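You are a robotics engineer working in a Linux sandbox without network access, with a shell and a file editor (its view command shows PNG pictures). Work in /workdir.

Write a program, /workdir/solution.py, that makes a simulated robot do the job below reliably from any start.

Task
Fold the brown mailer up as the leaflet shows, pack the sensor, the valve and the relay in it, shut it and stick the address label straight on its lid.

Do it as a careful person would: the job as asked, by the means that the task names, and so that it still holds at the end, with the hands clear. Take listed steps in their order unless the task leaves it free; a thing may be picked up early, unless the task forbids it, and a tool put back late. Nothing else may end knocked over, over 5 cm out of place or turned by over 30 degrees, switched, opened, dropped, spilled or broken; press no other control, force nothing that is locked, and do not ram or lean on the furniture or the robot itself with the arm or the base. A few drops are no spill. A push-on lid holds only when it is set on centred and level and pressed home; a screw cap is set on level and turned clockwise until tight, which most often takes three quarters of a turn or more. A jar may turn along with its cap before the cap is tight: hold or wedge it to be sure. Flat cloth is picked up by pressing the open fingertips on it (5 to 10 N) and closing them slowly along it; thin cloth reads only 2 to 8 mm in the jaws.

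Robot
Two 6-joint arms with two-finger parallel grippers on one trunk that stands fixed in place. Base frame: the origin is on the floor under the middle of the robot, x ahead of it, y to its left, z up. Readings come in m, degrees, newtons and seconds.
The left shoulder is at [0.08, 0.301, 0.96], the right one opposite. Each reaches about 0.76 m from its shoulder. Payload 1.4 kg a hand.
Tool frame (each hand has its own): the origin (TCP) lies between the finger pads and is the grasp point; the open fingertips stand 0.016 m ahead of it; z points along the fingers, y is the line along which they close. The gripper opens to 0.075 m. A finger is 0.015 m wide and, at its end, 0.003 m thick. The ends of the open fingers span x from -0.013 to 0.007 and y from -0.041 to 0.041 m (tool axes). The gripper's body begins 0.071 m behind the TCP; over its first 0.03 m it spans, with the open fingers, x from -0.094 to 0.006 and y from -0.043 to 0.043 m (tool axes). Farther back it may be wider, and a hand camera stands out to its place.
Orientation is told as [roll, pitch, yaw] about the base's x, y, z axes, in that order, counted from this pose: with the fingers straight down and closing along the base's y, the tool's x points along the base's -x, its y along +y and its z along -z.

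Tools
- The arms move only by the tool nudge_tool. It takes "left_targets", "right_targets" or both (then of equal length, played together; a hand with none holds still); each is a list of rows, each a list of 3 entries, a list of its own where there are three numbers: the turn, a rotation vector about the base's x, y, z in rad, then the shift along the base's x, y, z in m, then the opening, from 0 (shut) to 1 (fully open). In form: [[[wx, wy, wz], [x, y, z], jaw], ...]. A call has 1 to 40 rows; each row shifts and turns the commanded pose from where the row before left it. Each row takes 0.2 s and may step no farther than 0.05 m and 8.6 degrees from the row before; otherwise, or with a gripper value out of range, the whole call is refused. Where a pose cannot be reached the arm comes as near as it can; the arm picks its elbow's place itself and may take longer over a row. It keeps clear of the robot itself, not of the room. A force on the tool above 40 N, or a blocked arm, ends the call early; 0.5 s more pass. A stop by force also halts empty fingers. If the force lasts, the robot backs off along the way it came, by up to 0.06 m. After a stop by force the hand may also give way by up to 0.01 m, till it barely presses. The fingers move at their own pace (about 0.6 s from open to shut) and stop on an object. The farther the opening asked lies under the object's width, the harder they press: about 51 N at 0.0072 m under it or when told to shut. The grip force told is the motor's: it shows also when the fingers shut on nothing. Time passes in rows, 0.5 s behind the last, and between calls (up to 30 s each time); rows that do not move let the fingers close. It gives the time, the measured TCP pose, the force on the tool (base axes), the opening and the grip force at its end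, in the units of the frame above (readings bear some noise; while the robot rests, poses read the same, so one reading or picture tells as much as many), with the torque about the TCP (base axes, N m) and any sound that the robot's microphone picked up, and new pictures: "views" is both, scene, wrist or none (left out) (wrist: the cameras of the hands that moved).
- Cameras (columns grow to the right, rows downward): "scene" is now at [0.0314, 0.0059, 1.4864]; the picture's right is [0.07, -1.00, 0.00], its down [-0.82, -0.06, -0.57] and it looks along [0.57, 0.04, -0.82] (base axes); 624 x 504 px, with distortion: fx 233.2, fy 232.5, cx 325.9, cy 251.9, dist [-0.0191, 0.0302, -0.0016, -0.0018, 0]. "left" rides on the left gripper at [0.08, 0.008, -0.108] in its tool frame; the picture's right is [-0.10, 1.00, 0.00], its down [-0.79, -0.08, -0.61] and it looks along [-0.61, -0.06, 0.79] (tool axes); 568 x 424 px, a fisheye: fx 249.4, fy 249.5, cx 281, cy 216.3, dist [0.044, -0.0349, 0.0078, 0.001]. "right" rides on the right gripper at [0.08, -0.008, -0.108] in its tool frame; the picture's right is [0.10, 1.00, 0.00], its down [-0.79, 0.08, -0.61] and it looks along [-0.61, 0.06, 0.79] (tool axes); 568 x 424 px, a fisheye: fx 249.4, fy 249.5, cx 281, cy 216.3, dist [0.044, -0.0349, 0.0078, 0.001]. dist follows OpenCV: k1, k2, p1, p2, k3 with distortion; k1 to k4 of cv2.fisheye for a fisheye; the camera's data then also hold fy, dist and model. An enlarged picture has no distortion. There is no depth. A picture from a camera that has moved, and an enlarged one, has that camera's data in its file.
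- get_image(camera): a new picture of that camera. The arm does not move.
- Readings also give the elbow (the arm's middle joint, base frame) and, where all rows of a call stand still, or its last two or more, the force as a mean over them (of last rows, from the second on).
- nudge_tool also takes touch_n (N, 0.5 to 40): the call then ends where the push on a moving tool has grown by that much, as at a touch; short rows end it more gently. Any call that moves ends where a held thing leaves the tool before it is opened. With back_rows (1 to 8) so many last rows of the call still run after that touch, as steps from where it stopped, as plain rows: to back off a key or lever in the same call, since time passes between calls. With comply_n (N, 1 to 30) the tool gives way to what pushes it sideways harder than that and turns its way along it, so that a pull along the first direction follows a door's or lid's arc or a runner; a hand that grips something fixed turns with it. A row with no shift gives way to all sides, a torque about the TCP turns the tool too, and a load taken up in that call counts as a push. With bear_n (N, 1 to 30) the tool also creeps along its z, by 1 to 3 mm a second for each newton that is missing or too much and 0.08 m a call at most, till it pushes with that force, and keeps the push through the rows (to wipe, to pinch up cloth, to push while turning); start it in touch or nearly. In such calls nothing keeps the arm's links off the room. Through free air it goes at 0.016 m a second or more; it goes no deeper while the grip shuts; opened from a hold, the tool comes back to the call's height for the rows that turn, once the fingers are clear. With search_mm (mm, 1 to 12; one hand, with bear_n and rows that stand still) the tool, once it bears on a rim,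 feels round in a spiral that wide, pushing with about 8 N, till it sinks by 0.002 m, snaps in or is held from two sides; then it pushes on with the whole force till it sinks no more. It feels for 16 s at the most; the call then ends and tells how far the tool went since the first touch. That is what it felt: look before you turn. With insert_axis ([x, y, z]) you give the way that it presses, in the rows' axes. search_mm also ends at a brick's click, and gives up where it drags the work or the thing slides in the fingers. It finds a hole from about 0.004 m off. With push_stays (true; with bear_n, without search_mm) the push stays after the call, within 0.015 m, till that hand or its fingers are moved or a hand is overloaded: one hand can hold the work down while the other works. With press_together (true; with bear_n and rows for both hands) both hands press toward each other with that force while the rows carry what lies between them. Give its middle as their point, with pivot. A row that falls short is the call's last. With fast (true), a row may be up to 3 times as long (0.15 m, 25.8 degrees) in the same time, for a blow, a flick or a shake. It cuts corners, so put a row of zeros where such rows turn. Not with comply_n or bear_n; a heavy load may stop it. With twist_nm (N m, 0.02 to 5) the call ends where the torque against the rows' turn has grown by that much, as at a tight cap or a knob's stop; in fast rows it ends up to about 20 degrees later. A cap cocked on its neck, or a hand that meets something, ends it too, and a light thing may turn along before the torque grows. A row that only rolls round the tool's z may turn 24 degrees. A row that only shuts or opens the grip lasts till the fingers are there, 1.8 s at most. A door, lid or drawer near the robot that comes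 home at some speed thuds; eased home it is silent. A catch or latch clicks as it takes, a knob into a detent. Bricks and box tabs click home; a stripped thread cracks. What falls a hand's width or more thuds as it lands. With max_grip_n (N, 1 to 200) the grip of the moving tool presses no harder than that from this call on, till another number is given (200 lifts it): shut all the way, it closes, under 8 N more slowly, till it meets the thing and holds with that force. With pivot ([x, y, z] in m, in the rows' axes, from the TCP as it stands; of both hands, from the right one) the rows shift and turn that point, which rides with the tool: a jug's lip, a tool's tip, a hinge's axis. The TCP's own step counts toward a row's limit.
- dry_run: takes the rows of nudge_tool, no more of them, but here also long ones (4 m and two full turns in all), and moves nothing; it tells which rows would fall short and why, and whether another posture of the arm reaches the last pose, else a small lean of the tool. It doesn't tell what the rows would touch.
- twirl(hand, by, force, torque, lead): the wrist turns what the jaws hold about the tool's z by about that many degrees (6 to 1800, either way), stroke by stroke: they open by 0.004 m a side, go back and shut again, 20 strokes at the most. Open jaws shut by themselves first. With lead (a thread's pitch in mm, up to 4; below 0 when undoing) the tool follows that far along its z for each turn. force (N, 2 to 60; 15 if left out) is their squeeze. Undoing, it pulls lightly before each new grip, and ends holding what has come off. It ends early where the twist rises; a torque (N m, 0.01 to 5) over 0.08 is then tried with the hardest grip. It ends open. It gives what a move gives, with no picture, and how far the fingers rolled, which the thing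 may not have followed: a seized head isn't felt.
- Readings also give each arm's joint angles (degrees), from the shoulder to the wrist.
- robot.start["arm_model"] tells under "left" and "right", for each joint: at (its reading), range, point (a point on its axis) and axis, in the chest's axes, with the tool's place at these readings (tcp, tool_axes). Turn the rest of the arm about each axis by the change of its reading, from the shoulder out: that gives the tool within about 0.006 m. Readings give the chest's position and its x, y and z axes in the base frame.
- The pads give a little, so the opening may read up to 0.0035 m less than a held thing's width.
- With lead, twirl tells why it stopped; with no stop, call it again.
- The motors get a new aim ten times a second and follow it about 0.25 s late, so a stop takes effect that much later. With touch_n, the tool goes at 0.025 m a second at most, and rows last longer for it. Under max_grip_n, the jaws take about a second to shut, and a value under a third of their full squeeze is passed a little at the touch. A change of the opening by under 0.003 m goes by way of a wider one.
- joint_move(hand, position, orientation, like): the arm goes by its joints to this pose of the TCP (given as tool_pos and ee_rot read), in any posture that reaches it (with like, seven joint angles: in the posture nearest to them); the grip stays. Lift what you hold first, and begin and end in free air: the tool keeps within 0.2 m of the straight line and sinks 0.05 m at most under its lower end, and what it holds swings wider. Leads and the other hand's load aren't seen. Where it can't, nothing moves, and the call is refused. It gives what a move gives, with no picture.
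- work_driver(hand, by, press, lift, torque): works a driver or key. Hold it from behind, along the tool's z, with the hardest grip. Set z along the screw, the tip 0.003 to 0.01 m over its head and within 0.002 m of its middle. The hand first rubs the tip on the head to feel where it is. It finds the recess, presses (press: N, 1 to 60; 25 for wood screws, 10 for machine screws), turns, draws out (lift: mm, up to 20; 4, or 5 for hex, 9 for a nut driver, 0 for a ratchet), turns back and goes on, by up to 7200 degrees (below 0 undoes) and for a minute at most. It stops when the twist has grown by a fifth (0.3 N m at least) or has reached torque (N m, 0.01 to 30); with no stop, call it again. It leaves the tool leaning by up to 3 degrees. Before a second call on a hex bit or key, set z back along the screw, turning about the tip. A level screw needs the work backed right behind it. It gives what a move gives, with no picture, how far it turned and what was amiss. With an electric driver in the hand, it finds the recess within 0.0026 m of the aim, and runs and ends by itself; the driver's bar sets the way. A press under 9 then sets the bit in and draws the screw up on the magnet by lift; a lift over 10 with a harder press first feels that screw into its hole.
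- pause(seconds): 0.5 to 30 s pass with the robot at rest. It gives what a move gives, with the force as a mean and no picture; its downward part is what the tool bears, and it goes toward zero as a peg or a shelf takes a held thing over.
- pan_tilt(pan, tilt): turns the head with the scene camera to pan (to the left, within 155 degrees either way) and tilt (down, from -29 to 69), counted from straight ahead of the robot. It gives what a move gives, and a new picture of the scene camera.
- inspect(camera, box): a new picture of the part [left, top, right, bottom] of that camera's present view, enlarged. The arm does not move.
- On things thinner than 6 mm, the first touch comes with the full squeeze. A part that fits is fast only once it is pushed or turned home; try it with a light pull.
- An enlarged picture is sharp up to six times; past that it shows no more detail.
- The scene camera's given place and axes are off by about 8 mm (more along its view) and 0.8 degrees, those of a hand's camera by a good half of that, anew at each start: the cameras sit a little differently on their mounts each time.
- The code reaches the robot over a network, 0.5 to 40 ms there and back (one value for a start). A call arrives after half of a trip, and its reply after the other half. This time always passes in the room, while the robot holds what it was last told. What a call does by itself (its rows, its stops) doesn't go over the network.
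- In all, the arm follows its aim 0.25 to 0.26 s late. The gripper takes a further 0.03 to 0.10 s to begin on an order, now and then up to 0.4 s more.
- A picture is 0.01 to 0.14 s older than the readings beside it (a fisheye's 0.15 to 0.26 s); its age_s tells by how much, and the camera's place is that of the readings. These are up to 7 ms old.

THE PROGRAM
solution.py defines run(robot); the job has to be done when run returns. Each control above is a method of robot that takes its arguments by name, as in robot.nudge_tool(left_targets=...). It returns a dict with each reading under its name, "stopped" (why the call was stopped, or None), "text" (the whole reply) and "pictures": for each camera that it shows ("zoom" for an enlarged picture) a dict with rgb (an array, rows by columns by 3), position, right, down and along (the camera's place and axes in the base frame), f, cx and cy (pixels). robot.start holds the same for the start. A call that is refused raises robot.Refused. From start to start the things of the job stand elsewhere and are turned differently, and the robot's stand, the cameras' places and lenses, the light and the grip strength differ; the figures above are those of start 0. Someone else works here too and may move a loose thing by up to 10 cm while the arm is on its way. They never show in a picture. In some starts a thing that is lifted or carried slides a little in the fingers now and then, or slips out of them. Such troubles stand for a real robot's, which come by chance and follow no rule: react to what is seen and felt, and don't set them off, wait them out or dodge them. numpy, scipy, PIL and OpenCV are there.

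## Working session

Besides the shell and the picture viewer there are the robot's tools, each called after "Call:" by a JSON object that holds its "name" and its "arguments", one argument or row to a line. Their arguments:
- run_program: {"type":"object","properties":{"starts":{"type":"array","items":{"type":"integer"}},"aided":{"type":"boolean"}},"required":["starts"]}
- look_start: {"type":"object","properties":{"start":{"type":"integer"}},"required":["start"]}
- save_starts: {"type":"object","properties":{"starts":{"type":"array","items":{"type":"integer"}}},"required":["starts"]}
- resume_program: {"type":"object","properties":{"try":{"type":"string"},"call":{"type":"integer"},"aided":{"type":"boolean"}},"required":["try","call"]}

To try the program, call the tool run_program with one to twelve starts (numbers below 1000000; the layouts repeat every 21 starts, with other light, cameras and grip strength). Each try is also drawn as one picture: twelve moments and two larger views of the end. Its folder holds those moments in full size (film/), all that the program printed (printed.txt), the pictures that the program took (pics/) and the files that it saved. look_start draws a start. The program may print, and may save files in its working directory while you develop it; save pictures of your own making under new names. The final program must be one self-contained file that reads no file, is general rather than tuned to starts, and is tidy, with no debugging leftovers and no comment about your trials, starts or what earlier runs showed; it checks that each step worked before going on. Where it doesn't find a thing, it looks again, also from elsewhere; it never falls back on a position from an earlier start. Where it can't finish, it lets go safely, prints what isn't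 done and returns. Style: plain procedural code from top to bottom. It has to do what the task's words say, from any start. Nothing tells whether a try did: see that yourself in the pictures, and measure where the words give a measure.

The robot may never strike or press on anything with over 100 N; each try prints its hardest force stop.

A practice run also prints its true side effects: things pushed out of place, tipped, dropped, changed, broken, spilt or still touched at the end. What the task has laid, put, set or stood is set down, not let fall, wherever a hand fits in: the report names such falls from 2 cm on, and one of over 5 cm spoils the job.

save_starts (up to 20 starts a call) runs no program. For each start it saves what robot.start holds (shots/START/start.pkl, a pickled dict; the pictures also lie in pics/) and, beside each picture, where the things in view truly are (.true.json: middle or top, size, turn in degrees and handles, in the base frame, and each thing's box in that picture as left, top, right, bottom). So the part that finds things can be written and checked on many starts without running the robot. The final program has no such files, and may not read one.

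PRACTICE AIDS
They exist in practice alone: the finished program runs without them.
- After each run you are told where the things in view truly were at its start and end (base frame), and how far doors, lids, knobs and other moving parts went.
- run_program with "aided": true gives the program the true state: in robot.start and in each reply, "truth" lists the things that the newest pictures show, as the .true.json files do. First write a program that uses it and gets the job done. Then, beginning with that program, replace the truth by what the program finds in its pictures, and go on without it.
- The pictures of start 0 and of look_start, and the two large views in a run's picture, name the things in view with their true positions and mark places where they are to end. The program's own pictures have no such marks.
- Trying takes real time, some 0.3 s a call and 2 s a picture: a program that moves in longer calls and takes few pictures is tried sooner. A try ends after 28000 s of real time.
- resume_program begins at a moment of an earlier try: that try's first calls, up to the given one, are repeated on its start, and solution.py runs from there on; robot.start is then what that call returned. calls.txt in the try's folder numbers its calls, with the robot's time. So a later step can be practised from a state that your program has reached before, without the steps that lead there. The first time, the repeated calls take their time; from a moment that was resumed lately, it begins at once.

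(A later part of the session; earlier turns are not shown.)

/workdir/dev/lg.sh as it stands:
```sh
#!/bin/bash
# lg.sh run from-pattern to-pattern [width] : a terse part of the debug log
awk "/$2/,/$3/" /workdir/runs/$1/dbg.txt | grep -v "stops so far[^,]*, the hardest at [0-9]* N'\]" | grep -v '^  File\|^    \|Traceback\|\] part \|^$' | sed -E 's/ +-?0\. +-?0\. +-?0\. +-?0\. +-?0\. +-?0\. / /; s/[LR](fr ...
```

View /workdir/scratch/m.png

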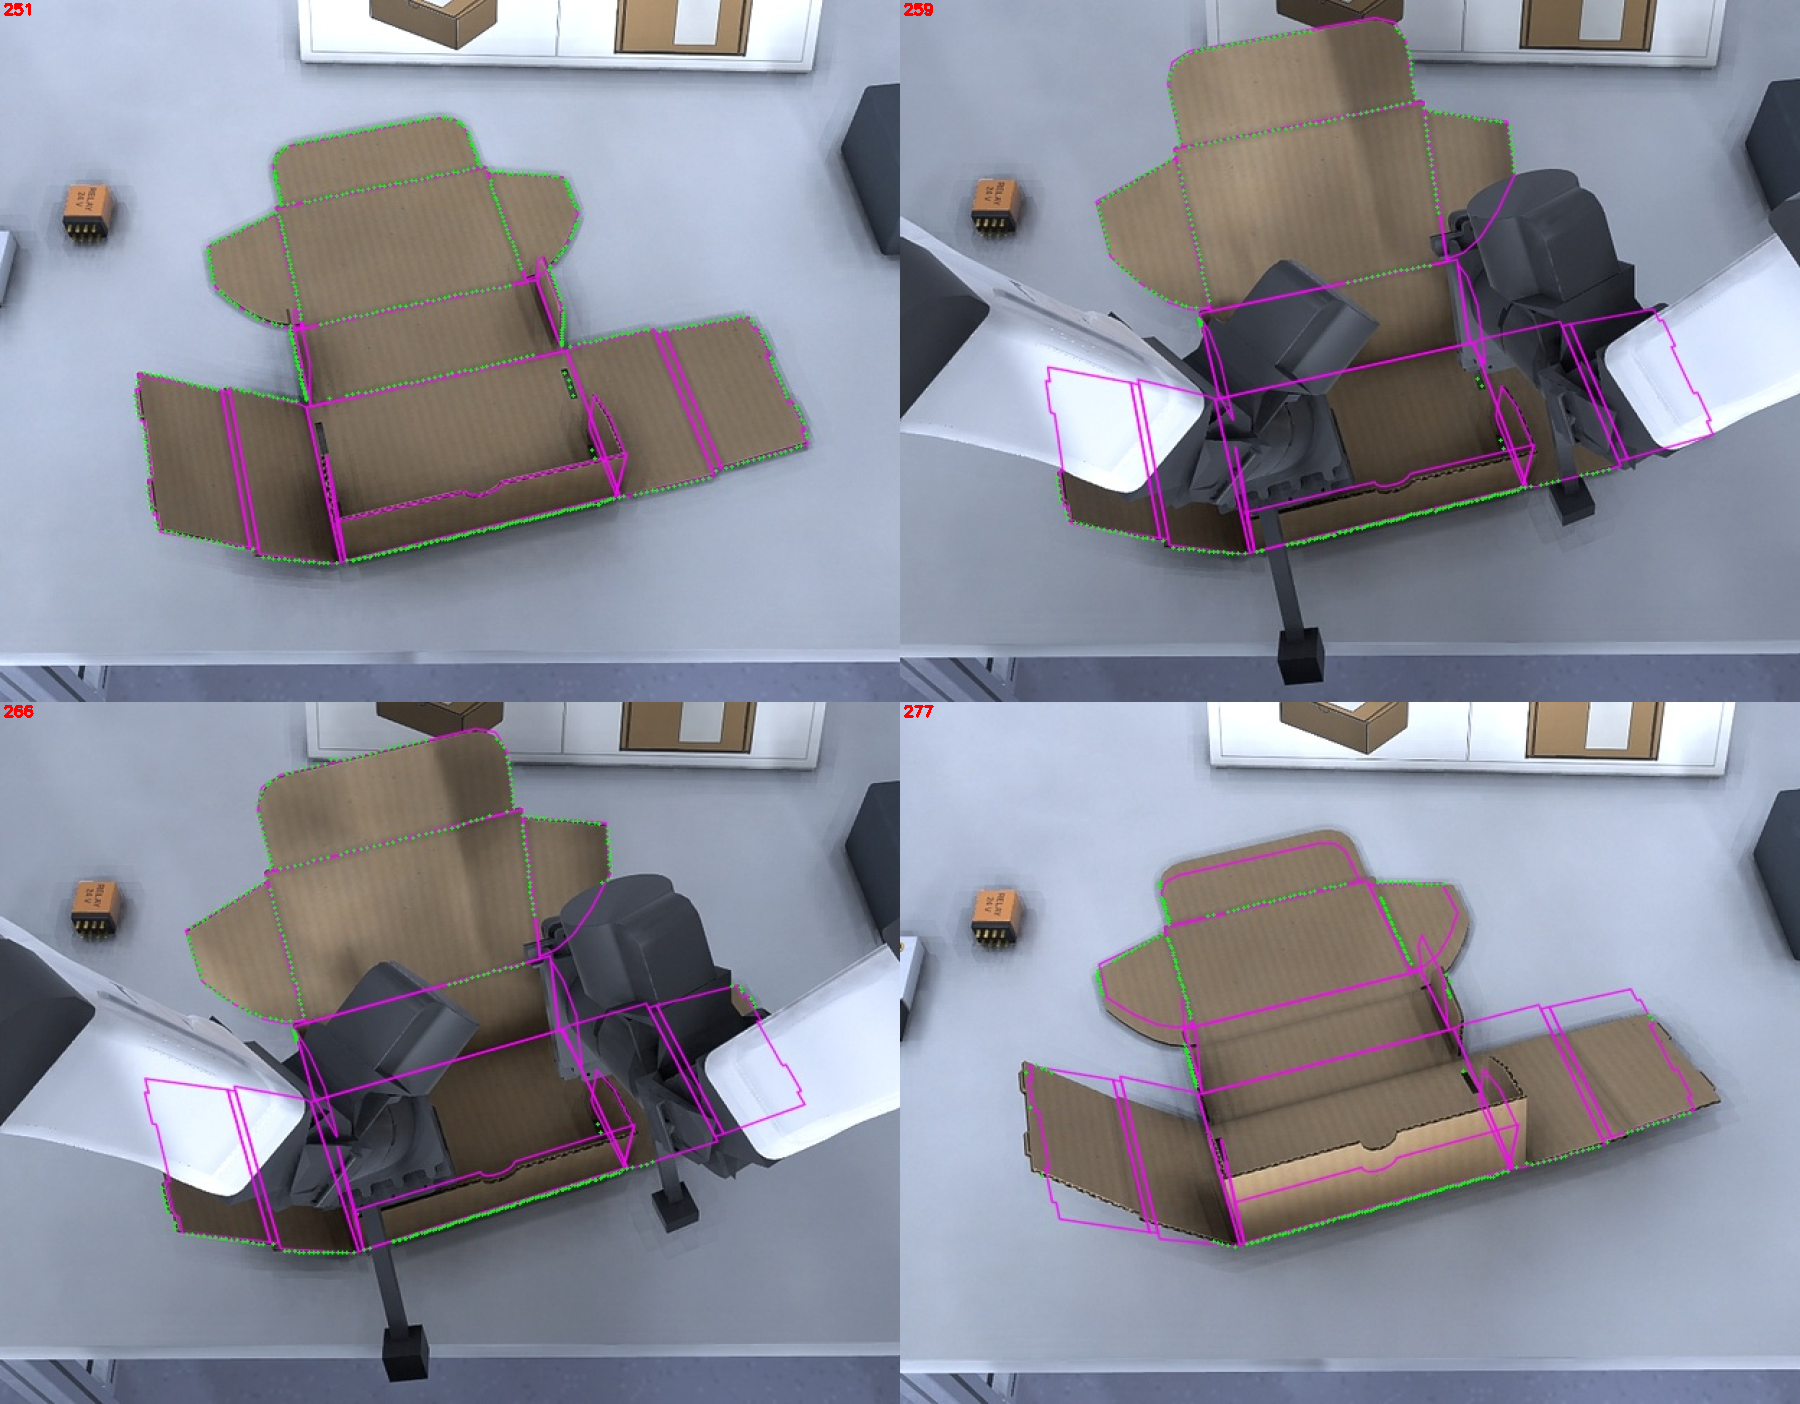

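```bash
cd /workdir && for s in 33 39; do echo == $s; dev/lg.sh 068_start$s 'CHECKPOINT 07' 'CHECKPOINT 10' 250 | grep -v "^ done\|raised\|^ |" | sed -E 's/ rot \[[^]]*\]//'; dev/lg.sh 068_start$s 'CHECKPOINT 16' 'CHECKPOINT 17' 250 | grep -v "^ done"| sed -E 's/ rot \[[^]]*\]//'; done
```

```text
== 33
CHECKPOINT 07 call 165 t 318.7
[168] look left [-2.1 1.5 -0.2] [-0.3 -0.5 2.5 -0.6 -0.3 -0.5] 0.92 | front=90 box[-1. -2. 2.] y-1 t0
[173] down | Linner=6 Lwalltop=7 front=91 Louter=11 box[ 2. -3. 2.] y-1 t0
[174] up [ 0.3 -0.5 0.1] | Linner=8 front=92 Lwalltop=9 box[ 2. -3. 2.] y-1 t0
[178] look [ 3.3 -1.5 -0.3] {'outerL': 44} 0.9 | Linner=1 Lwalltop=1 Louter=43 box[ 2. -3. 2.] y-1 t0
CHECKPOINT 08 call 178 t 347.6
[186] look [ 4.5 -2.3 -2. ] {'back': 55} 0.8 | front=89 Louter=43 back=55 box[ 2. -4. 1.] y-3 t0
[193] look [-0.6 3.5 0.3] {'back': 76} 0.87 | front=88 Louter=42 back=76 box[-1. 1. 1.] y-1 t0
[200] look [0.2 0.8 0.3] {'back': 84} 0.86 | front=88 Louter=42 back=83 box[-0. -1. 1.] y-1 t0
[204] look [-0.3 -0.1 -0.1] {'back': 87} 0.78 | back=87 front=88 box[-1. -2. 1.] y-1 t0
[206] up [ 5.8 -6.6 -1.5] | Linner=3 Lwalltop=4 box[-0. -2. 1.] y-1 t0
[207] level [ -3. -12.4 -13.2] | Lwalltop=99 Linner=13 box[ 1. -3. 1.] y-0 t0
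[208] down [ 3. -4.9 -2.2] 30.3 | Linner=58 Lwalltop=99 box[ 1. -3. 1.] y-0 t0
[209] down | Linner=58 Lwalltop=99 box[ 1. -3. 1.] y-0 t0
 ! 210 ['stopped in row 3 (left hand): the held thing left the tool; ']
[212] squeezed l at [-82. -29.1 75.4] miss [4.3 1.1 4.2] F [ 0.6 -0.7 1.4] gap 8.7 grip 59
[212] | Linner=111 Lwalltop=70 box[4. 0. 2.] y-1 t0
 ! 214 ['heard: click, click']
[214] pressed l at [-85.9 -35. 57.9] miss [ 5.1 -4.8 -1.4] F [ 1.7 -1.6 24. ] gap 9.5 grip 5
[214] | Linner=93 Lwalltop=88 box[3. 0. 1.] y-1 t0
[219] look [ 3.6 2.8 -0.7] {'back': 84, 'lid': 0} 0.81 | Lwalltop=88 box[3. 0. 1.] y-1 t0
CHECKPOINT 09 call 219 t 422.1
[222] look right [-3.4 -2.2 -0.3] [ 0.5 -0.9 1.1 0.8 -0.3 -0.8] 0.94 | front=88 Lwalltop=88 Linner=91 box[-1. -3. 1.] y-1 t0
[226] down | Rinner=6 Rwalltop=6 front=91 Linner=91 Lwalltop=88 Router=12 box[ 3. -12. 2.] y-0 t0
[227] up [ 0.2 -0.2 0.5] | Rinner=11 front=91 Linner=91 Lwalltop=88 Rwalltop=13 box[ 3. -12. 2.] y-0 t0
[230] up [ -4.8 -10.4 -4.9] | Rinner=6 Rwalltop=7 front=91 Linner=91 Lwalltop=88 box[ 3. -12. 2.] y-0 t0
[231] level [ 3. -14. -14.4] | Rwalltop=89 Rinner=18 front=91 Linner=91 Lwalltop=88 box[ 3. -12. 2.] y-0 t0
[232] down [ 7.7 -7.3 -5.7] 30.700000000000003 | Rinner=69 Rwalltop=90 front=91 Linner=92 Lwalltop=88 box[ 3. -11. 1.] y-0 t0
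[233] down | Rinner=69 Rwalltop=90 front=91 Linner=92 Lwalltop=88 box[ 3. -11. 1.] y-0 t0
[235] squeezed r at [ 87.2 -31.6 75. ] miss [ 0.9 -1.5 3.8] F [2. 0.1 4.6] gap 9.1 grip 55
[235] | Rinner=110 Rwalltop=70 front=91 Linner=92 Lwalltop=88 box[-1. -8. 2.] y1 t0
 ! 237 ['heard: click, click']
[237] pressed r at [ 94.9 -34.4 57.7] miss [ 3.8 -4.3 -1.5] F [ 0.6 -3.6 27.5] gap 9.3 grip 8
[237] | Rinner=92 Rwalltop=89 front=91 Linner=92 Lwalltop=88 box[-1. -8. 1.] y1 t0
[242] look [-1.4 -5.5 1.7] {'back': 84, 'lid': 1} 0.75 | Lwalltop=88 Rwalltop=89 Linner=92 box[-2. -8. 1.] y1 t0
CHECKPOINT 10 call 242 t 475.0
CHECKPOINT 16 call 324 t 609.5
[327] steer [ 1.3 -7.2 -4.4] [0. 0. 0.] | Llidwing=73 front=91 Rinner=90 Lwalltop=88 Rwalltop=89 Linner=92 box[-3. -7. 2.] y-0 t0
[328] steer [ 2.1 -7.9 -2.3] [-0.8 4.3 2.6] | Llidwing=88 front=91 Lwalltop=88 Rinner=90 Rwalltop=89 Linner=92 box[-3. -7. 2.] y-0 t0
[329] steer [ 4.7 -1.3 2.7] [-2.1 9.1 4. ] | Llidwing=106 front=91 Rinner=90 Rwalltop=89 Lwalltop=88 lid=-2 box[-3. -7. 2.] y-0 t0
[330] steer [ 1.4 -0.5 2.1] [-4.9 9.9 2.4] | Llidwing=118 front=91 Rinner=90 Rwalltop=89 lid=-1 Lwalltop=88 box[-3. -7. 2.] y-0 t0
[331] steer [1.3 1.2 3.1] [-5.7 10.2 1.1] | Llidwing=136 front=91 lid=-1 Rinner=90 Rwalltop=89 Lwalltop=88 box[-3. -7. 2.] y-0 t0
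[332] flat l at [-55. 67. 130.9] miss [-4.3 1.1 2.7] F [-1.2 -3.7 2.3] gap 6.5 grip 24
[337] look [-2.1 -4.6 1. ] {'lid': 0, 'wingL': 93} 0.75 | Rwalltop=89 Rlidwing=56 Rinner=90 Lwalltop=88 Llidwing=92 box[-3. -7. 1.] y-0 t0
CHECKPOINT 17 call 337 t 639.5
== 39
CHECKPOINT 07 call 149 t 301.1
[152] look left [-1.7 -2. 0.6] [ 0.5 -0.5 2.3 -0.4 0. 0.3] 1.0 | front=91 box[ 9. -1. 2.] y-1 t0
[158] down | Linner=6 Lwalltop=6 front=90 Louter=12 box[ 8. -4. 2.] y-1 t0
[159] up [ 1.1 -0.5 0.2] | Linner=11 front=90 Lwalltop=13 box[ 8. -4. 2.] y-1 t0
[163] look [-0.3 -2.8 0.1] {'outerL': 45} 0.92 | Linner=1 Lwalltop=1 Louter=44 box[ 8. -4. 2.] y-1 t0
CHECKPOINT 08 call 163 t 330.2
[171] look [ 5.9 0.5 -1.4] {'back': 57} 0.76 | front=88 Louter=43 back=57 box[12. 0. 1.] y-3 t0
[178] look [ 0.9 3.4 -0.1] {'back': 77} 0.77 | Lfrontear=86 front=87 Louter=42 back=77 box[8. 3. 1.] y-1 t0
[185] look [0.4 1.1 0.3] {'back': 82} 0.78 | Lfrontear=84 front=87 Louter=42 back=83 box[8. 1. 1.] y-0 t0
[189] look [0.4 0. 0.1] {'back': 88} 0.67 | back=88 front=87 box[ 7. -0. 1.] y-1 t0
[191] up [ 5.5 -7.6 -2.4] | Linner=5 Lwalltop=6 box[ 7. -1. 1.] y-1 t0
[192] level [ -5. -15.4 -17.2] | Lwalltop=99 Linner=14 box[ 7. -2. 1.] y0 t0
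[193] down [-2.3 -5.8 -6.2] 28.2 | Linner=62 Lwalltop=98 box[ 7. -1. 1.] y0 t0
[194] down | Linner=63 Lwalltop=97 box[ 7. -1. 1.] y0 t0
 ! 195 ['stopped in row 3 (left hand): the held thing left the tool; ']
 ! 196 ['heard: click, click']
[197] squeezed l at [-84.9 -31.9 70.6] miss [ 1.4 -1.7 -0.5] F [0.6 2. 0.9] gap 8.6 grip 50
[197] | Linner=100 Lwalltop=80 box[9. 3. 1.] y-1 t0
[199] pressed l at [-90.3 -38.4 57.3] miss [ 0.8 -8.2 -1.9] F [-0.5 -3.3 24.5] gap 9.7 grip 8
[199] | Linner=92 Lwalltop=88 box[9. 3. 1.] y-1 t0
[204] look [1.1 3.3 0.1] {'back': 84, 'lid': 0} 0.82 | Lwalltop=88 Linner=91 box[9. 3. 1.] y-1 t0
CHECKPOINT 09 call 204 t 405.2
[207] look right [-3.2 -1.7 -0.3] [ 0.4 -0.8 1.4 0.3 -0.6 -0.6] 0.78 | front=87 Lwalltop=88 Linner=91 box[ 8. -1. 1.] y-1 t0
[213] down | Rinner=6 Rwalltop=6 front=91 Linner=91 Lwalltop=88 Router=13 box[ 12. -11. 2.] y-2 t0
[214] up [-1.2 -0.7 -0.2] | Rinner=13 front=91 Linner=91 Lwalltop=88 Rwalltop=16 box[ 12. -11. 2.] y-2 t0
[217] up [-5. -8.8 -3.4] | Rinner=6 Rwalltop=8 front=91 Linner=91 Lwalltop=88 box[ 12. -11. 2.] y-2 t0
[218] level [ 5.7 -14.7 -14.7] | Rwalltop=89 Rinner=18 front=91 Linner=91 Lwalltop=88 box[ 12. -11. 1.] y-2 t0
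[219] down [ 8.9 -7.9 -5.4] 30.8 | Rinner=68 Rwalltop=90 front=91 Linner=91 Lwalltop=88 box[ 11. -11. 1.] y-2 t0
[220] down | Rinner=68 Rwalltop=90 front=91 Linner=91 Lwalltop=88 box[ 11. -11. 1.] y-2 t0
 ! 221 ['stopped in row 3 (right hand): the held thing left the tool; ']
[223] squeezed r at [ 88.7 -31.9 76.7] miss [ 2.3 -1.7 5.6] F [2.3 0.8 5.4] gap 9.2 grip 42
[223] | Rinner=114 Rwalltop=66 front=91 Linner=91 Lwalltop=88 box[ 8. -8. 2.] y0 t1
 ! 225 ['heard: click, click']
[225] pressed r at [ 95.9 -33.2 57.9] miss [ 4.8 -3.1 -1.3] F [ 2.2 -2.7 26.6] gap 9.2 grip 8
[225] | Rinner=94 Rwalltop=87 front=91 Linner=91 Lwalltop=88 box[ 8. -8. 1.] y0 t0
[230] look [ 1.3 -7.6 0.6] {'back': 84, 'lid': 1} 0.77 | Lwalltop=88 Linner=91 Rwalltop=89 box[ 8. -8. 1.] y0 t0
CHECKPOINT 10 call 230 t 461.6
CHECKPOINT 16 call 312 t 597.3
[315] steer [-1.4 -7.1 -9.2] [0. 0. 0.] | Llidwing=66 front=91 Lwalltop=88 Rinner=90 Rwalltop=89 Linner=91 box[ 8. -3. 2.] y-1 t1
[316] steer [ 3.7 -6.3 -3.6] [0.8 4.3 5.5] | Llidwing=86 front=91 Lwalltop=88 Rinner=90 Rwalltop=89 Linner=91 box[ 8. -3. 2.] y-1 t1
[317] steer [ 3. -3.3 -1.1] [-1.4 8. 7.6] | Llidwing=100 front=91 Lwalltop=88 Rinner=90 Rwalltop=89 lid=-2 Linner=91 box[ 8. -3. 2.] y-1 t0
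[318] steer [ 0.8 -0.9 1.7] [-3.2 10. 8.3] | Llidwing=113 front=90 Rinner=90 Rwalltop=89 Lwalltop=88 lid=-2 Linner=91 box[ 8. -3. 2.] y-1 t0
[319] steer [3. 3.4 6.6] [-3.6 10.6 7.3] | Llidwing=134 front=90 lid=-2 Rinner=90 Rwalltop=89 Lwalltop=88 box[ 8. -3. 2.] y-1 t0
[320] flat l at [-53.7 70.3 134.6] miss [-2.9 3.5 6.4] F [ 0.3 -4.4 2.8] gap 6.4 grip 12
[325] look [-0.3 -0.9 -0.2] {'lid': 1, 'wingL': 93} 0.72 | Rwalltop=89 Rlidwing=56 Rinner=90 Lwalltop=88 Llidwing=91 box[ 8. -3. 1.] y-1 t0
CHECKPOINT 17 call 325 t 625.0
```

```bash
cd /workdir && dev/lg.sh 068_start23 'CHECKPOINT 02' 'CHECKPOINT 05' 200 | grep -v "^ done" | sed -E 's/ rot \[[^]]*\]//' | head -40; dev/lg.sh 068_start35 'CHECKPOINT 01' 'CHECKPOINT 02' 200 | grep -v "^ done" | grep -E "route|look|Trouble|^ \[|!"
```

```text
CHECKPOINT 02 call 91 t 141.0
[94] look left [ 1.8 1. -0.5] [-0.2 0.5 -0.5 -0.2 -0.4 -0.1] 0.93 | box[-1. -6. 2.] y0 t0
[99] in [3. 1.4 1.3] | box[-3. -7. 2.] y1 t0
[104] catch True [ 0.1 1.6 -1.8] | Lbackear=39 box[-3. -7. 2.] y1 t0
[110] look [-2. -0.7 0.6] {'back_earL': 95} 0.97 | box[-3. -7. 1.] y1 t0
CHECKPOINT 03 call 110 t 177.6
[113] pinch 2.0 [ 2. -0.2 -1. ] | box[-1. -7. 1.] y0 t0
[114] tilted [-0.8 -3.2 -2.6] | front=39 back=-3 Router=2 box[ -2. -21. 39.] y0 t39
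[118] look [-1. 3. 0.3] {'front': 11} 0.9 | front=12 box[-2. -4. 2.] y0 t0
[121] look left [-0.5 -1.6 -0.2] [ 0.4 -0.1 2. -0.3 -0.6 0.2] 0.94 | front=12 box[-1. -7. 2.] y-0 t0
 ! 126 ['stopped in row 4 (left hand): the force on the tool passed its limit at 40 N (the readings are from after the stop); ']
 ! 129 ['stopped in row 26 (right hand): the arm was blocked; ']
 ! 130 ['stopped in row 3 (right hand): the arm was blocked; ']
 ! 131 ['stopped in row 3 (right hand): the arm was blocked; ']
<run_path>.Failed: a move ended short: stopped in row 3 (right hand): the arm was blocked; 
 | front=160 Lfrontear=-77 Rfrontear=-77 box[-1. -3. 1.] y-1 t0
Trouble: a move ended short: stopped in row 3 (right hand): the arm was blocked; 
[135] look [-7. 23.5 -5.6] {'front': 80, 'front_earL': -25, 'front_earR': -40} 0.91 | Lfrontear=-41 front=92 Rfrontear=-41 box[-8. 17. 2.] y-6 t0
[141] look [ 2. -3.2 0.1] {'lid': 0} 0.9 | Lfrontear=-41 front=90 box[ 1. -9. 2.] y-0 t0
[144] look left [ 0.2 0.3 -0.1] [-1.9 1.1 7.8 0.2 -0.7 1.1] 0.74 | front=90 Lfrontear=-41 Rfrontear=-41 box[-1. -6. 2.] y-0 t0
 ! 150 ['stopped in row 23 (left hand): the force on the tool passed its limit at 40 N (the readings are from after the stop); ']
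 ! 151 ['stopped in row 3 (left hand): the force on the tool passed its limit at 40 N (the readings are from after the stop); ']
 ! 152 ['stopped in row 3 (left hand): the force on the tool passed its limit at 42 N (the readings are from after the stop); ']
<run_path>.Failed: a move ended short: stopped in row 3 (left hand): the force on the tool passed its limit at 42 N (the readings are from after the stop); 
 | front=161 Lfrontear=-79 Rfrontear=-79 box[-1. -6. 1.] y-0 t0
Trouble: a move ended short: stopped in row 3 (left hand): the force on the tool passed its limit at 42 N (the readings are from after the stop); 
[156] look [-3.9 5.9 -2.9] {'front': 94, 'front_earL': -43, 'front_earR': -45} 0.95 | Lfrontear=-44 front=96 Rfrontear=-44 box[-5. -0. 2.] y-3 t0
[159] look left [ 0.6 -1.8 -0.3] [ 0.5 0.1 2.9 -0.6 -0.8 0.4] 0.83 | front=96 Lfrontear=-44 Rfrontear=-44 box[-1. -6. 2.] y-0 t0
[165] 178 [-3. 23.2 -0.7] | front=157 Lfrontear=-68 Rfrontear=-68 box[-1. -4. 1.] y0 t0
[169] look [ -3. -11.3 1.4] {'front': 81, 'front_earL': -43, 'front_earR': -41} 0.94 | Lfrontear=-41 front=79 Rfrontear=-41 box[ -4. -17. 2.] y1 t1
[169] edge front 0.24 78.5 | Lfrontear=-41 front=79 Rfrontear=-41 box[-1. -6. 2.] y-0 t1
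[172] look left [ 0.1 -1.1 -0.4] [ 0.3 0. 2.8 -0.5 -1. 0.4] 0.9 | front=79 Lfrontear=-41 Rfrontear=-41 box[-1. -6. 2.] y-0 t1
[178] 178 [0.2 6. 9.5] | front=162 Lfrontear=-79 Rfrontear=-79 box[-1. -5. 1.] y0 t0
[182] look [-0. 0.9 0.4] {'front': 91, 'front_earL': -42, 'front_earR': -45} 0.94 | Lfrontear=-45 front=96 box[-1. -5. 1.] y0 t0
[182] edge front 0.18 95.5 | Lfrontear=-45 front=96 box[-1. -6. 1.] y-0 t0
CHECKPOINT 04 call 182 t 359.1
[185] look right [-1.2 -0.4 -0.1] [ 0.1 -0.3 -0. 0.2 0.1 0.2] 0.93 | box[-1. -6. 1.] y-0 t0
[190] in [-4.2 -7.8 1.4] | box[ 0. -5. 2.] y-0 t0
[195] catch True [ 5. -7.6 -11.9] | Rbackear=26 box[ 0. -5. 2.] y-0 t0
[201] look [1.2 0.5 0. ] {'back_earR': 87} 0.92 | Lfrontear=-45 front=96 Rfrontear=-45 box[ 0. -5. 2.] y-0 t0
[33] route [[421.2 -83.7 44. ]
 [418. 0. -90. ]] | box[ 2. -0. 1.] y0 t0
[75] look [14.7 -3.3 20.8] {} 0.96 | box[16. -2. 2.] y21 t0
[81] look [14.4 -1.6 15.3] {} 0.98 | box[16. -0. 2.] y16 t0
[87] look [30. 4.3 27.5] {} 0.97 | box[31. 6. 2.] y28 t0
[93] look [24.7 6.1 23.2] {} 0.97 | box[25. 8. 2.] y23 t0
[99] look [20.3 8.1 16.1] {} 0.96 | box[20. 10. 2.] y16 t0
[105] look [18.5 5.1 17.5] {} 0.96 | box[18. 7. 2.] y17 t0
[111] look [3.5 2.4 0.9] {} 0.94 | box[2. 4. 2.] y1 t0
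Trouble: the blank does not slide into place
[115] look [ 0. 0.1 -0. ] {} 0.93 | box[-1. 2. 2.] y0 t0
[115] route [[420.5 -3. -89.1]
 [418. 0. -90. ]] | box[-1. 1. 2.] y0 t0
```

```bash
cd /workdir; wc -l src/*.py; cat src/h_lid.py
```

```text
   115 src/a_base.py
    97 src/b_model.py
   191 src/c_see.py
   228 src/d_move.py
   212 src/e_find.py
   340 src/f_fold.py
   493 src/g_parts.py
   221 src/h_lid.py
   197 src/i_label.py
   179 src/j_job.py
  2273 total
# ---------------------------------------------------------------- shutting the lid

CORNER = 40  # how far from the tuck flap's crease the fingertips lie
TUCK = 114  # how far the tuck flap is creased
SHUT = 85  # from this angle on the lid counts as shut
SQUEEZE = 118  # how far it is bent while the lid comes down; it clears the front wall from 103 degrees on


def lid_angle():
    return fold('back') + fold('lid') - 90


def panel(name, lid, **more):
    """The pose of a panel with the lid at an angle from upright; in the end the back wall gives way."""
    back = np.interp(lid, [20, 50], [S['folds']['back'], 88])
    return S['box'] @ panel_poses({**S['folds'], 'back': back, 'lid': lid + 90 - back, **more})[name]


def backed(w, by, **more):
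    """The same way, drawn back along the fingers."""
    return shifted(w, -by * Z, np.zeros(3), frame=w['pose'], **more)


def steer(h, hold, ways, step=8):
    """Like pinned, but after each way the command is corrected by what the hand has missed it by."""
    for w in ways:
        pinned(h, hold, [w], step)
        debug('steer', miss(h), S['box'][:3, :3].T @ S[h]['trim'][:3])
        S[h]['trim'][:3] = np.clip(S[h]['trim'][:3] - 0.6 * S['box'][:3, :3] @ miss(h), -30, 30)


def on_wing(h, angle, down=0):
    """The way that pinches a wing of the upright lid."""
    s, name = SIDE[h], 'wing' + LETTER[h]
    w = aim([-116 * s, 194, CARD / 2], [s * sin(62), -cos(62), 0], -s * Z, frame=panel(name, lid_angle(), **{name: angle}), jaw=0)
    return {**w, 'force': -down * Z}


def turn_wings():
    """Pinches both wings and turns them in, one after the other."""
    first = {h: on_wing(h, max(18, fold('wing' + LETTER[h]))) for h in SIDE}
    travel(**{h: [shifted(w, [-90 * SIDE[h], -5, 45], jaw=56), shifted(w, [-42 * SIDE[h], 3, 20])] for h, w in first.items()})
    move(step=12, **{h: [shifted(w)] for h, w in first.items()})
    for h in SIDE:
        settle(h, close=2, tries=2)
    move(rest=2, **{h: [w] for h, w in first.items()})
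    rep('left', 'pinch'); rep('right', 'pinch')
    require(min(map(gap, SIDE)) > 0.8, 'the fingers have missed a wing')
    there = (60, 80, 100, 115, 115, 100, 80, 55)
    angles = [(a, a) for a in (25, 40)] + [(a, 40) for a in there] + [(55, a) for a in there]
    move(step=14, **{h: [on_wing(h, pair[i], 1) for pair in angles] for i, h in enumerate(SIDE)})
    move(step=15, **{h: [on_wing(h, 55)] + [backed(on_wing(h, 55), 0, jaw=30)] * 2 + [backed(on_wing(h, 55), 50)] for h in SIDE})
    S['folds'].update(wingL=55, wingR=55)
    park()


def round_wing(h, angle, effort=1):
    """The way of one finger on a wing's outer face, while the other one comes behind the lid."""
    s = SIDE[h]
    along, normal = -s * X * cos(angle) + Z * sin(angle), s * X * sin(angle) + Z * cos(angle)
    place = [-82.7 * s, 186, CARD / 2] + 40 * along - 2 * normal
    jaw = place[2] + np.interp(angle, [90, 135], [12, 2])
    force = np.interp(angle, [50, 100, 140, 170], [0, 5, 5, 0]) * s * X + np.interp(angle, [50, 70, 100], [0, 1, 0]) * Z
    return aim(place, [s * sin(70), -cos(70), 0], -s * Z, [-6, -s * jaw / 2, 16], effort * force, panel('lid', lid_angle()), jaw=jaw)


def flatten_wing(h):
    """Squeezes a wing flat onto the lid, so that it then stays square to it."""
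    s, g = SIDE[h], OTHER[h]
    hold = aim([30 * s, -61, 42], [-0.45 * s, 0, -1], -s * Y, force=-14 * Z, jaw=0)
    rest = S['folds']['wing' + LETTER[h]]
    first = round_wing(h, rest - 12, 0)
    travel(**{h: [shifted(first, [-55 * s, -8, 12], jaw=first['jaw']), shifted(first, -10 * s * X)], g: [idle(hold, 90, jaw=30), idle(hold, 40)]})
    move(step=10, **{h: [first], g: [idle(hold)] + [idle(hold, jaw=0)] * 3 + [hold]})
    steer(h, hold, [round_wing(h, a) for a in np.linspace(rest + 10, 135, 5)], 9)
    pinned(h, hold, [round_wing(h, 150), shifted(round_wing(h, 178), -8 * s * X, jaw=0)] + [shifted(round_wing(h, 178), -8 * s * X, jaw=0)] * 3, 9)
    rep(h, 'flat')
    S[h]['trim'] = np.zeros(6)
    pinned(h, hold, [shifted(round_wing(h, a, 0), -8 * s * X, jaw=round_wing(h, a)['jaw']) for a in (165, 145, 125, 105)] + [
        shifted(round_wing(h, 90, 0), [-15 * s, -5, 0], jaw=70), shifted(round_wing(h, 90, 0), [-70 * s, -5, 20])], 14)
    lift(90, **{g: 30})
    S['folds']['wing' + LETTER[h]] = 95
    park()


def on_rim(h):
    """The way of shut fingers that hold the box down by the top of a side wall."""
    s = SIDE[h]
    return aim([-90 * s, -25, 69], [s * sin(42), 0.25, -cos(42)], -X, [3, 2.5 * s, 16], -17 * Z, jaw=0)


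def hold_rim():
    hold = on_rim('right')
    travel(right=[shifted(backed(hold, 70), -30 * Y, jaw=0), idle(hold, 10)])
    settle('right', close=1)
    move(step=8, right=[idle(hold), hold])
    return hold


def turn_tuck(hold):
    """Pinches the tuck flap and turns it forward, while the lid leans back to give the wrist room."""
    upright = lid_angle()

    def pinch(lid, tuck, push=0):
        return aim([-38, 274, CARD / 2], [sin(40), -cos(40), 0], -Z, frame=panel('tuck', lid, tuck=tuck), jaw=0) | {
            'force': -push * panel('lid', lid)[:3, 2]}

    first = pinch(upright - 4, max(24, fold('tuck')))
    travel(left=[shifted(first, [-80, -10, 45], jaw=60), shifted(first, [-30, -6, 42])])
    move(step=10, left=[first | {'jaw': None}])
    settle('left', close=2, tries=2)
    move(rest=2, left=[first])
    rep('left', 'pinch')
    require(gap('left') > 0.8, 'the fingers have missed the tuck flap')
    back = next(a for a in range(-24, -46, -2) if margin('left', pinch(a, TUCK + 2)['pose']) > 1 or a < -42)
    pinned('left', hold, [pinch(upright + t * (back - upright), t * (TUCK + 2), 1.5 + 1.5 * t) for t in np.linspace(0.3, 1, 7)], 10)
    rep('left', 'turned %d' % back); peek('turned', c=(0, 40, 110), half=200)
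    rest = 0.56 * TUCK - 7
    pinned('left', hold, [pinch(back + t * (25 - back), TUCK + t * (rest - 22 - TUCK), 3 - 4.5 * t) for t in np.linspace(0.2, 1, 5)], 14)
    free = backed(pinch(8, rest), 0, jaw=30)
    pinned('left', hold, [pinch(8, rest), free, free, backed(free, 55), shifted(backed(free, 55), -60 * X)], 15)
    S['folds'].update(lid=98 - S['folds']['back'], tuck=rest)


def tip_lid(hold):
    """Pushes the lid forward from behind, so that it stays within the arm's reach."""
    def behind(lid, force=0):
        return aim([-58, 222, -7], [sin(70), -cos(70), 0], -Z, force=force * Z, frame=panel('lid', lid), jaw=0)

    start = lid_angle() - 7
    travel(left=[shifted(behind(start), [-55, -8, 12], jaw=0)])
    pinned('left', hold, [behind(start)] + [behind(a, 2) for a in np.linspace(start + 12, 52, 5)], 12)
    rep('left', 'tipped')
    pinned('left', hold, [behind(a) for a in (45, 30, 15)] + [shifted(behind(15), [-70, 0, 30])], 15)
    S['folds']['lid'] = 112 - S['folds']['back']
    lift(right=0)


def astride(place, lean, point, force, jaw):
    """The way of the left hand, which comes from the side and has its fingers one behind the other."""
    return aim(place, 1.8 * X + Y * sin(lean) - Z * cos(lean), Y * cos(lean) + Z * sin(lean), point, force, jaw=jaw)


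def on_corner(lid, tuck, push=0, slack=0):
    """The way with the front fingertip on the tuck flap, which pushes toward the lid's hinge, and the other one behind the lid."""
    L, T = (inv(S['box']) @ panel(name, lid, tuck=tuck) for name in ('lid', 'tuck'))
    rear, front = at(L, [25, 239 - CORNER, -0.5]), at(T, [25, 239 + CORNER, -0.5])
    jaw, inward = min(np.linalg.norm(rear - front) + slack, OPEN), unit(at(L, [25, 124, 0]) - front)
    return astride(front, lid + tuck / 2 - 90, [6, -jaw / 2, 16], push * (inward - 0.15 * np.cross(X, inward)), jaw) | {'inward': inward}


def on_lid(lid, lean, force, jaw=OPEN):
    """The way of the rear fingertip on the lid, which pushes square to it."""
    T = inv(S['box']) @ panel('lid', lid)
    return astride(at(T, [25, 239 - CORNER, -0.5]), lean, [6, jaw / 2, 16], force * T[:3, 2], jaw)


def tuck_in(hold):
    """Takes the corner of lid and tuck flap between the fingers, and swings it down till the flap is in the box."""
    lid, rest = lid_angle(), fold('tuck')
    first = on_corner(lid + 2, rest + 6, slack=4)
    travel(left=[shifted(first, [-80, 0, 45], jaw=first['jaw']), shifted(first, [-10, 4, 30])])
    move(step=10, left=[shifted(first, [0, 0, 4])])
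    settle('left', close=2)
    trim = S['left']['trim'].copy()
    for angle, tuck in ((36, 74), (40, 88), (42, 100), (43, 109), (44, SQUEEZE), (46, SQUEEZE), (54, SQUEEZE), (63, SQUEEZE)):
        w = on_corner(max(angle, lid + 4), tuck, 5.5 * (min(tuck, TUCK) - rest) / (TUCK - rest), np.interp(tuck, [74, SQUEEZE], [8, 4]))
        pinned('left', hold, [w], 6)
        off = miss('left')
        S['left']['trim'][:3] -= S['box'][:3, :3] @ (0.4 * off + 0.4 * w['inward'] * (off @ w['inward']))
        debug('steer', off, S['box'][:3, :3].T @ S['left']['trim'][:3], 'in %.1f' % (off @ w['inward']), 'gap %.1f %.1f' % (gap('left'), w['jaw']))
        if PEEK: peek('', 'left')
    rep('left'); peek('swing', c=(0, 20, 90), half=170)
    S['left']['trim'] = trim
    pinned('left', hold, [on_lid(70, 25, 3, 56), on_lid(73, 8, 3, 62), on_lid(78, -8, 4, 66)], 6)
    rep('left'); peek('let go', c=(0, 20, 90), half=170)


def raise_lid(hold):
    """Pushes a lid that hangs too low back up, by the edge of the tuck flap."""
    def on_edge(lid, push=0, off=0):
        edge = at(inv(S['box']) @ panel('tuck', lid), [-25, 299, CARD / 2])
        return aim(edge - off * Y, [0.6, 0.25, -1], Y, [0, 4, 0], push * (Y + 0.2 * Z), jaw=0)

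    start = lid_angle()
    travel(left=[shifted(on_edge(start, 0, 14), [-30, 0, 60], jaw=0), on_edge(start, 0, 14)])
    pinned('left', hold, [on_edge(start, 1)] + [on_edge(a, 2) for a in np.linspace(start - 8, -20, 7)], 10)
    rep('left', 'raised'); peek('raised', c=(0, 20, 110), half=200)
    pinned('left', hold, [on_edge(0), on_edge(20, 0, 10), shifted(on_edge(30, 0, 20), -60 * X)], 15)
    lift(right=0)
    S['folds']['lid'] = 100 - fold('back')


def press_lid(hold):
    pinned('left', hold, [on_lid(90, -10, 6, 66), on_lid(90, -10, 11, 66)], 6)
    rep('left', 'pressed'); peek('pressed', c=(0, 20, 60), half=150)
    lift(120, left=66, right=0)
    S['folds'].update(lid=181 - fold('back'), tuck=85)


def view_lid():
    """Measures from the side how far the lid is shut, and where the box stands for the left hand."""
    def folds(lid):
        return {**S['folds'], 'lid': lid + 90 - fold('back'), 'tuck': 85 if lid > 66 else 52}

    travel(left=[aim([-125, 0, 170], X - Z, Y, jaw=OPEN)])
    pic = without_fingers('left')
    T, worth = inv(hand_camera('left')) @ S['box'], (pic['brown'] - 0.4) * pic['valid']
    S['folds'] = folds(max(range(10, 92, 3), key=lambda lid: (mailer_mask(pic, T, panel_poses(folds(lid))) * worth).sum()))
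    debug('lid', lid_angle())
    look('left', 6, dict(back=3, lid=5, tuck=6))
    debug('lid', lid_angle(), fold('back'), fold('tuck'))
    S['left']['local'] = np.zeros(6)


def see_lid():
    travel(right=[parked('right') | {'jaw': None}])
    view_lid()
    travel(left=[parked('left')])
    look(moved=8, needed=False)
```

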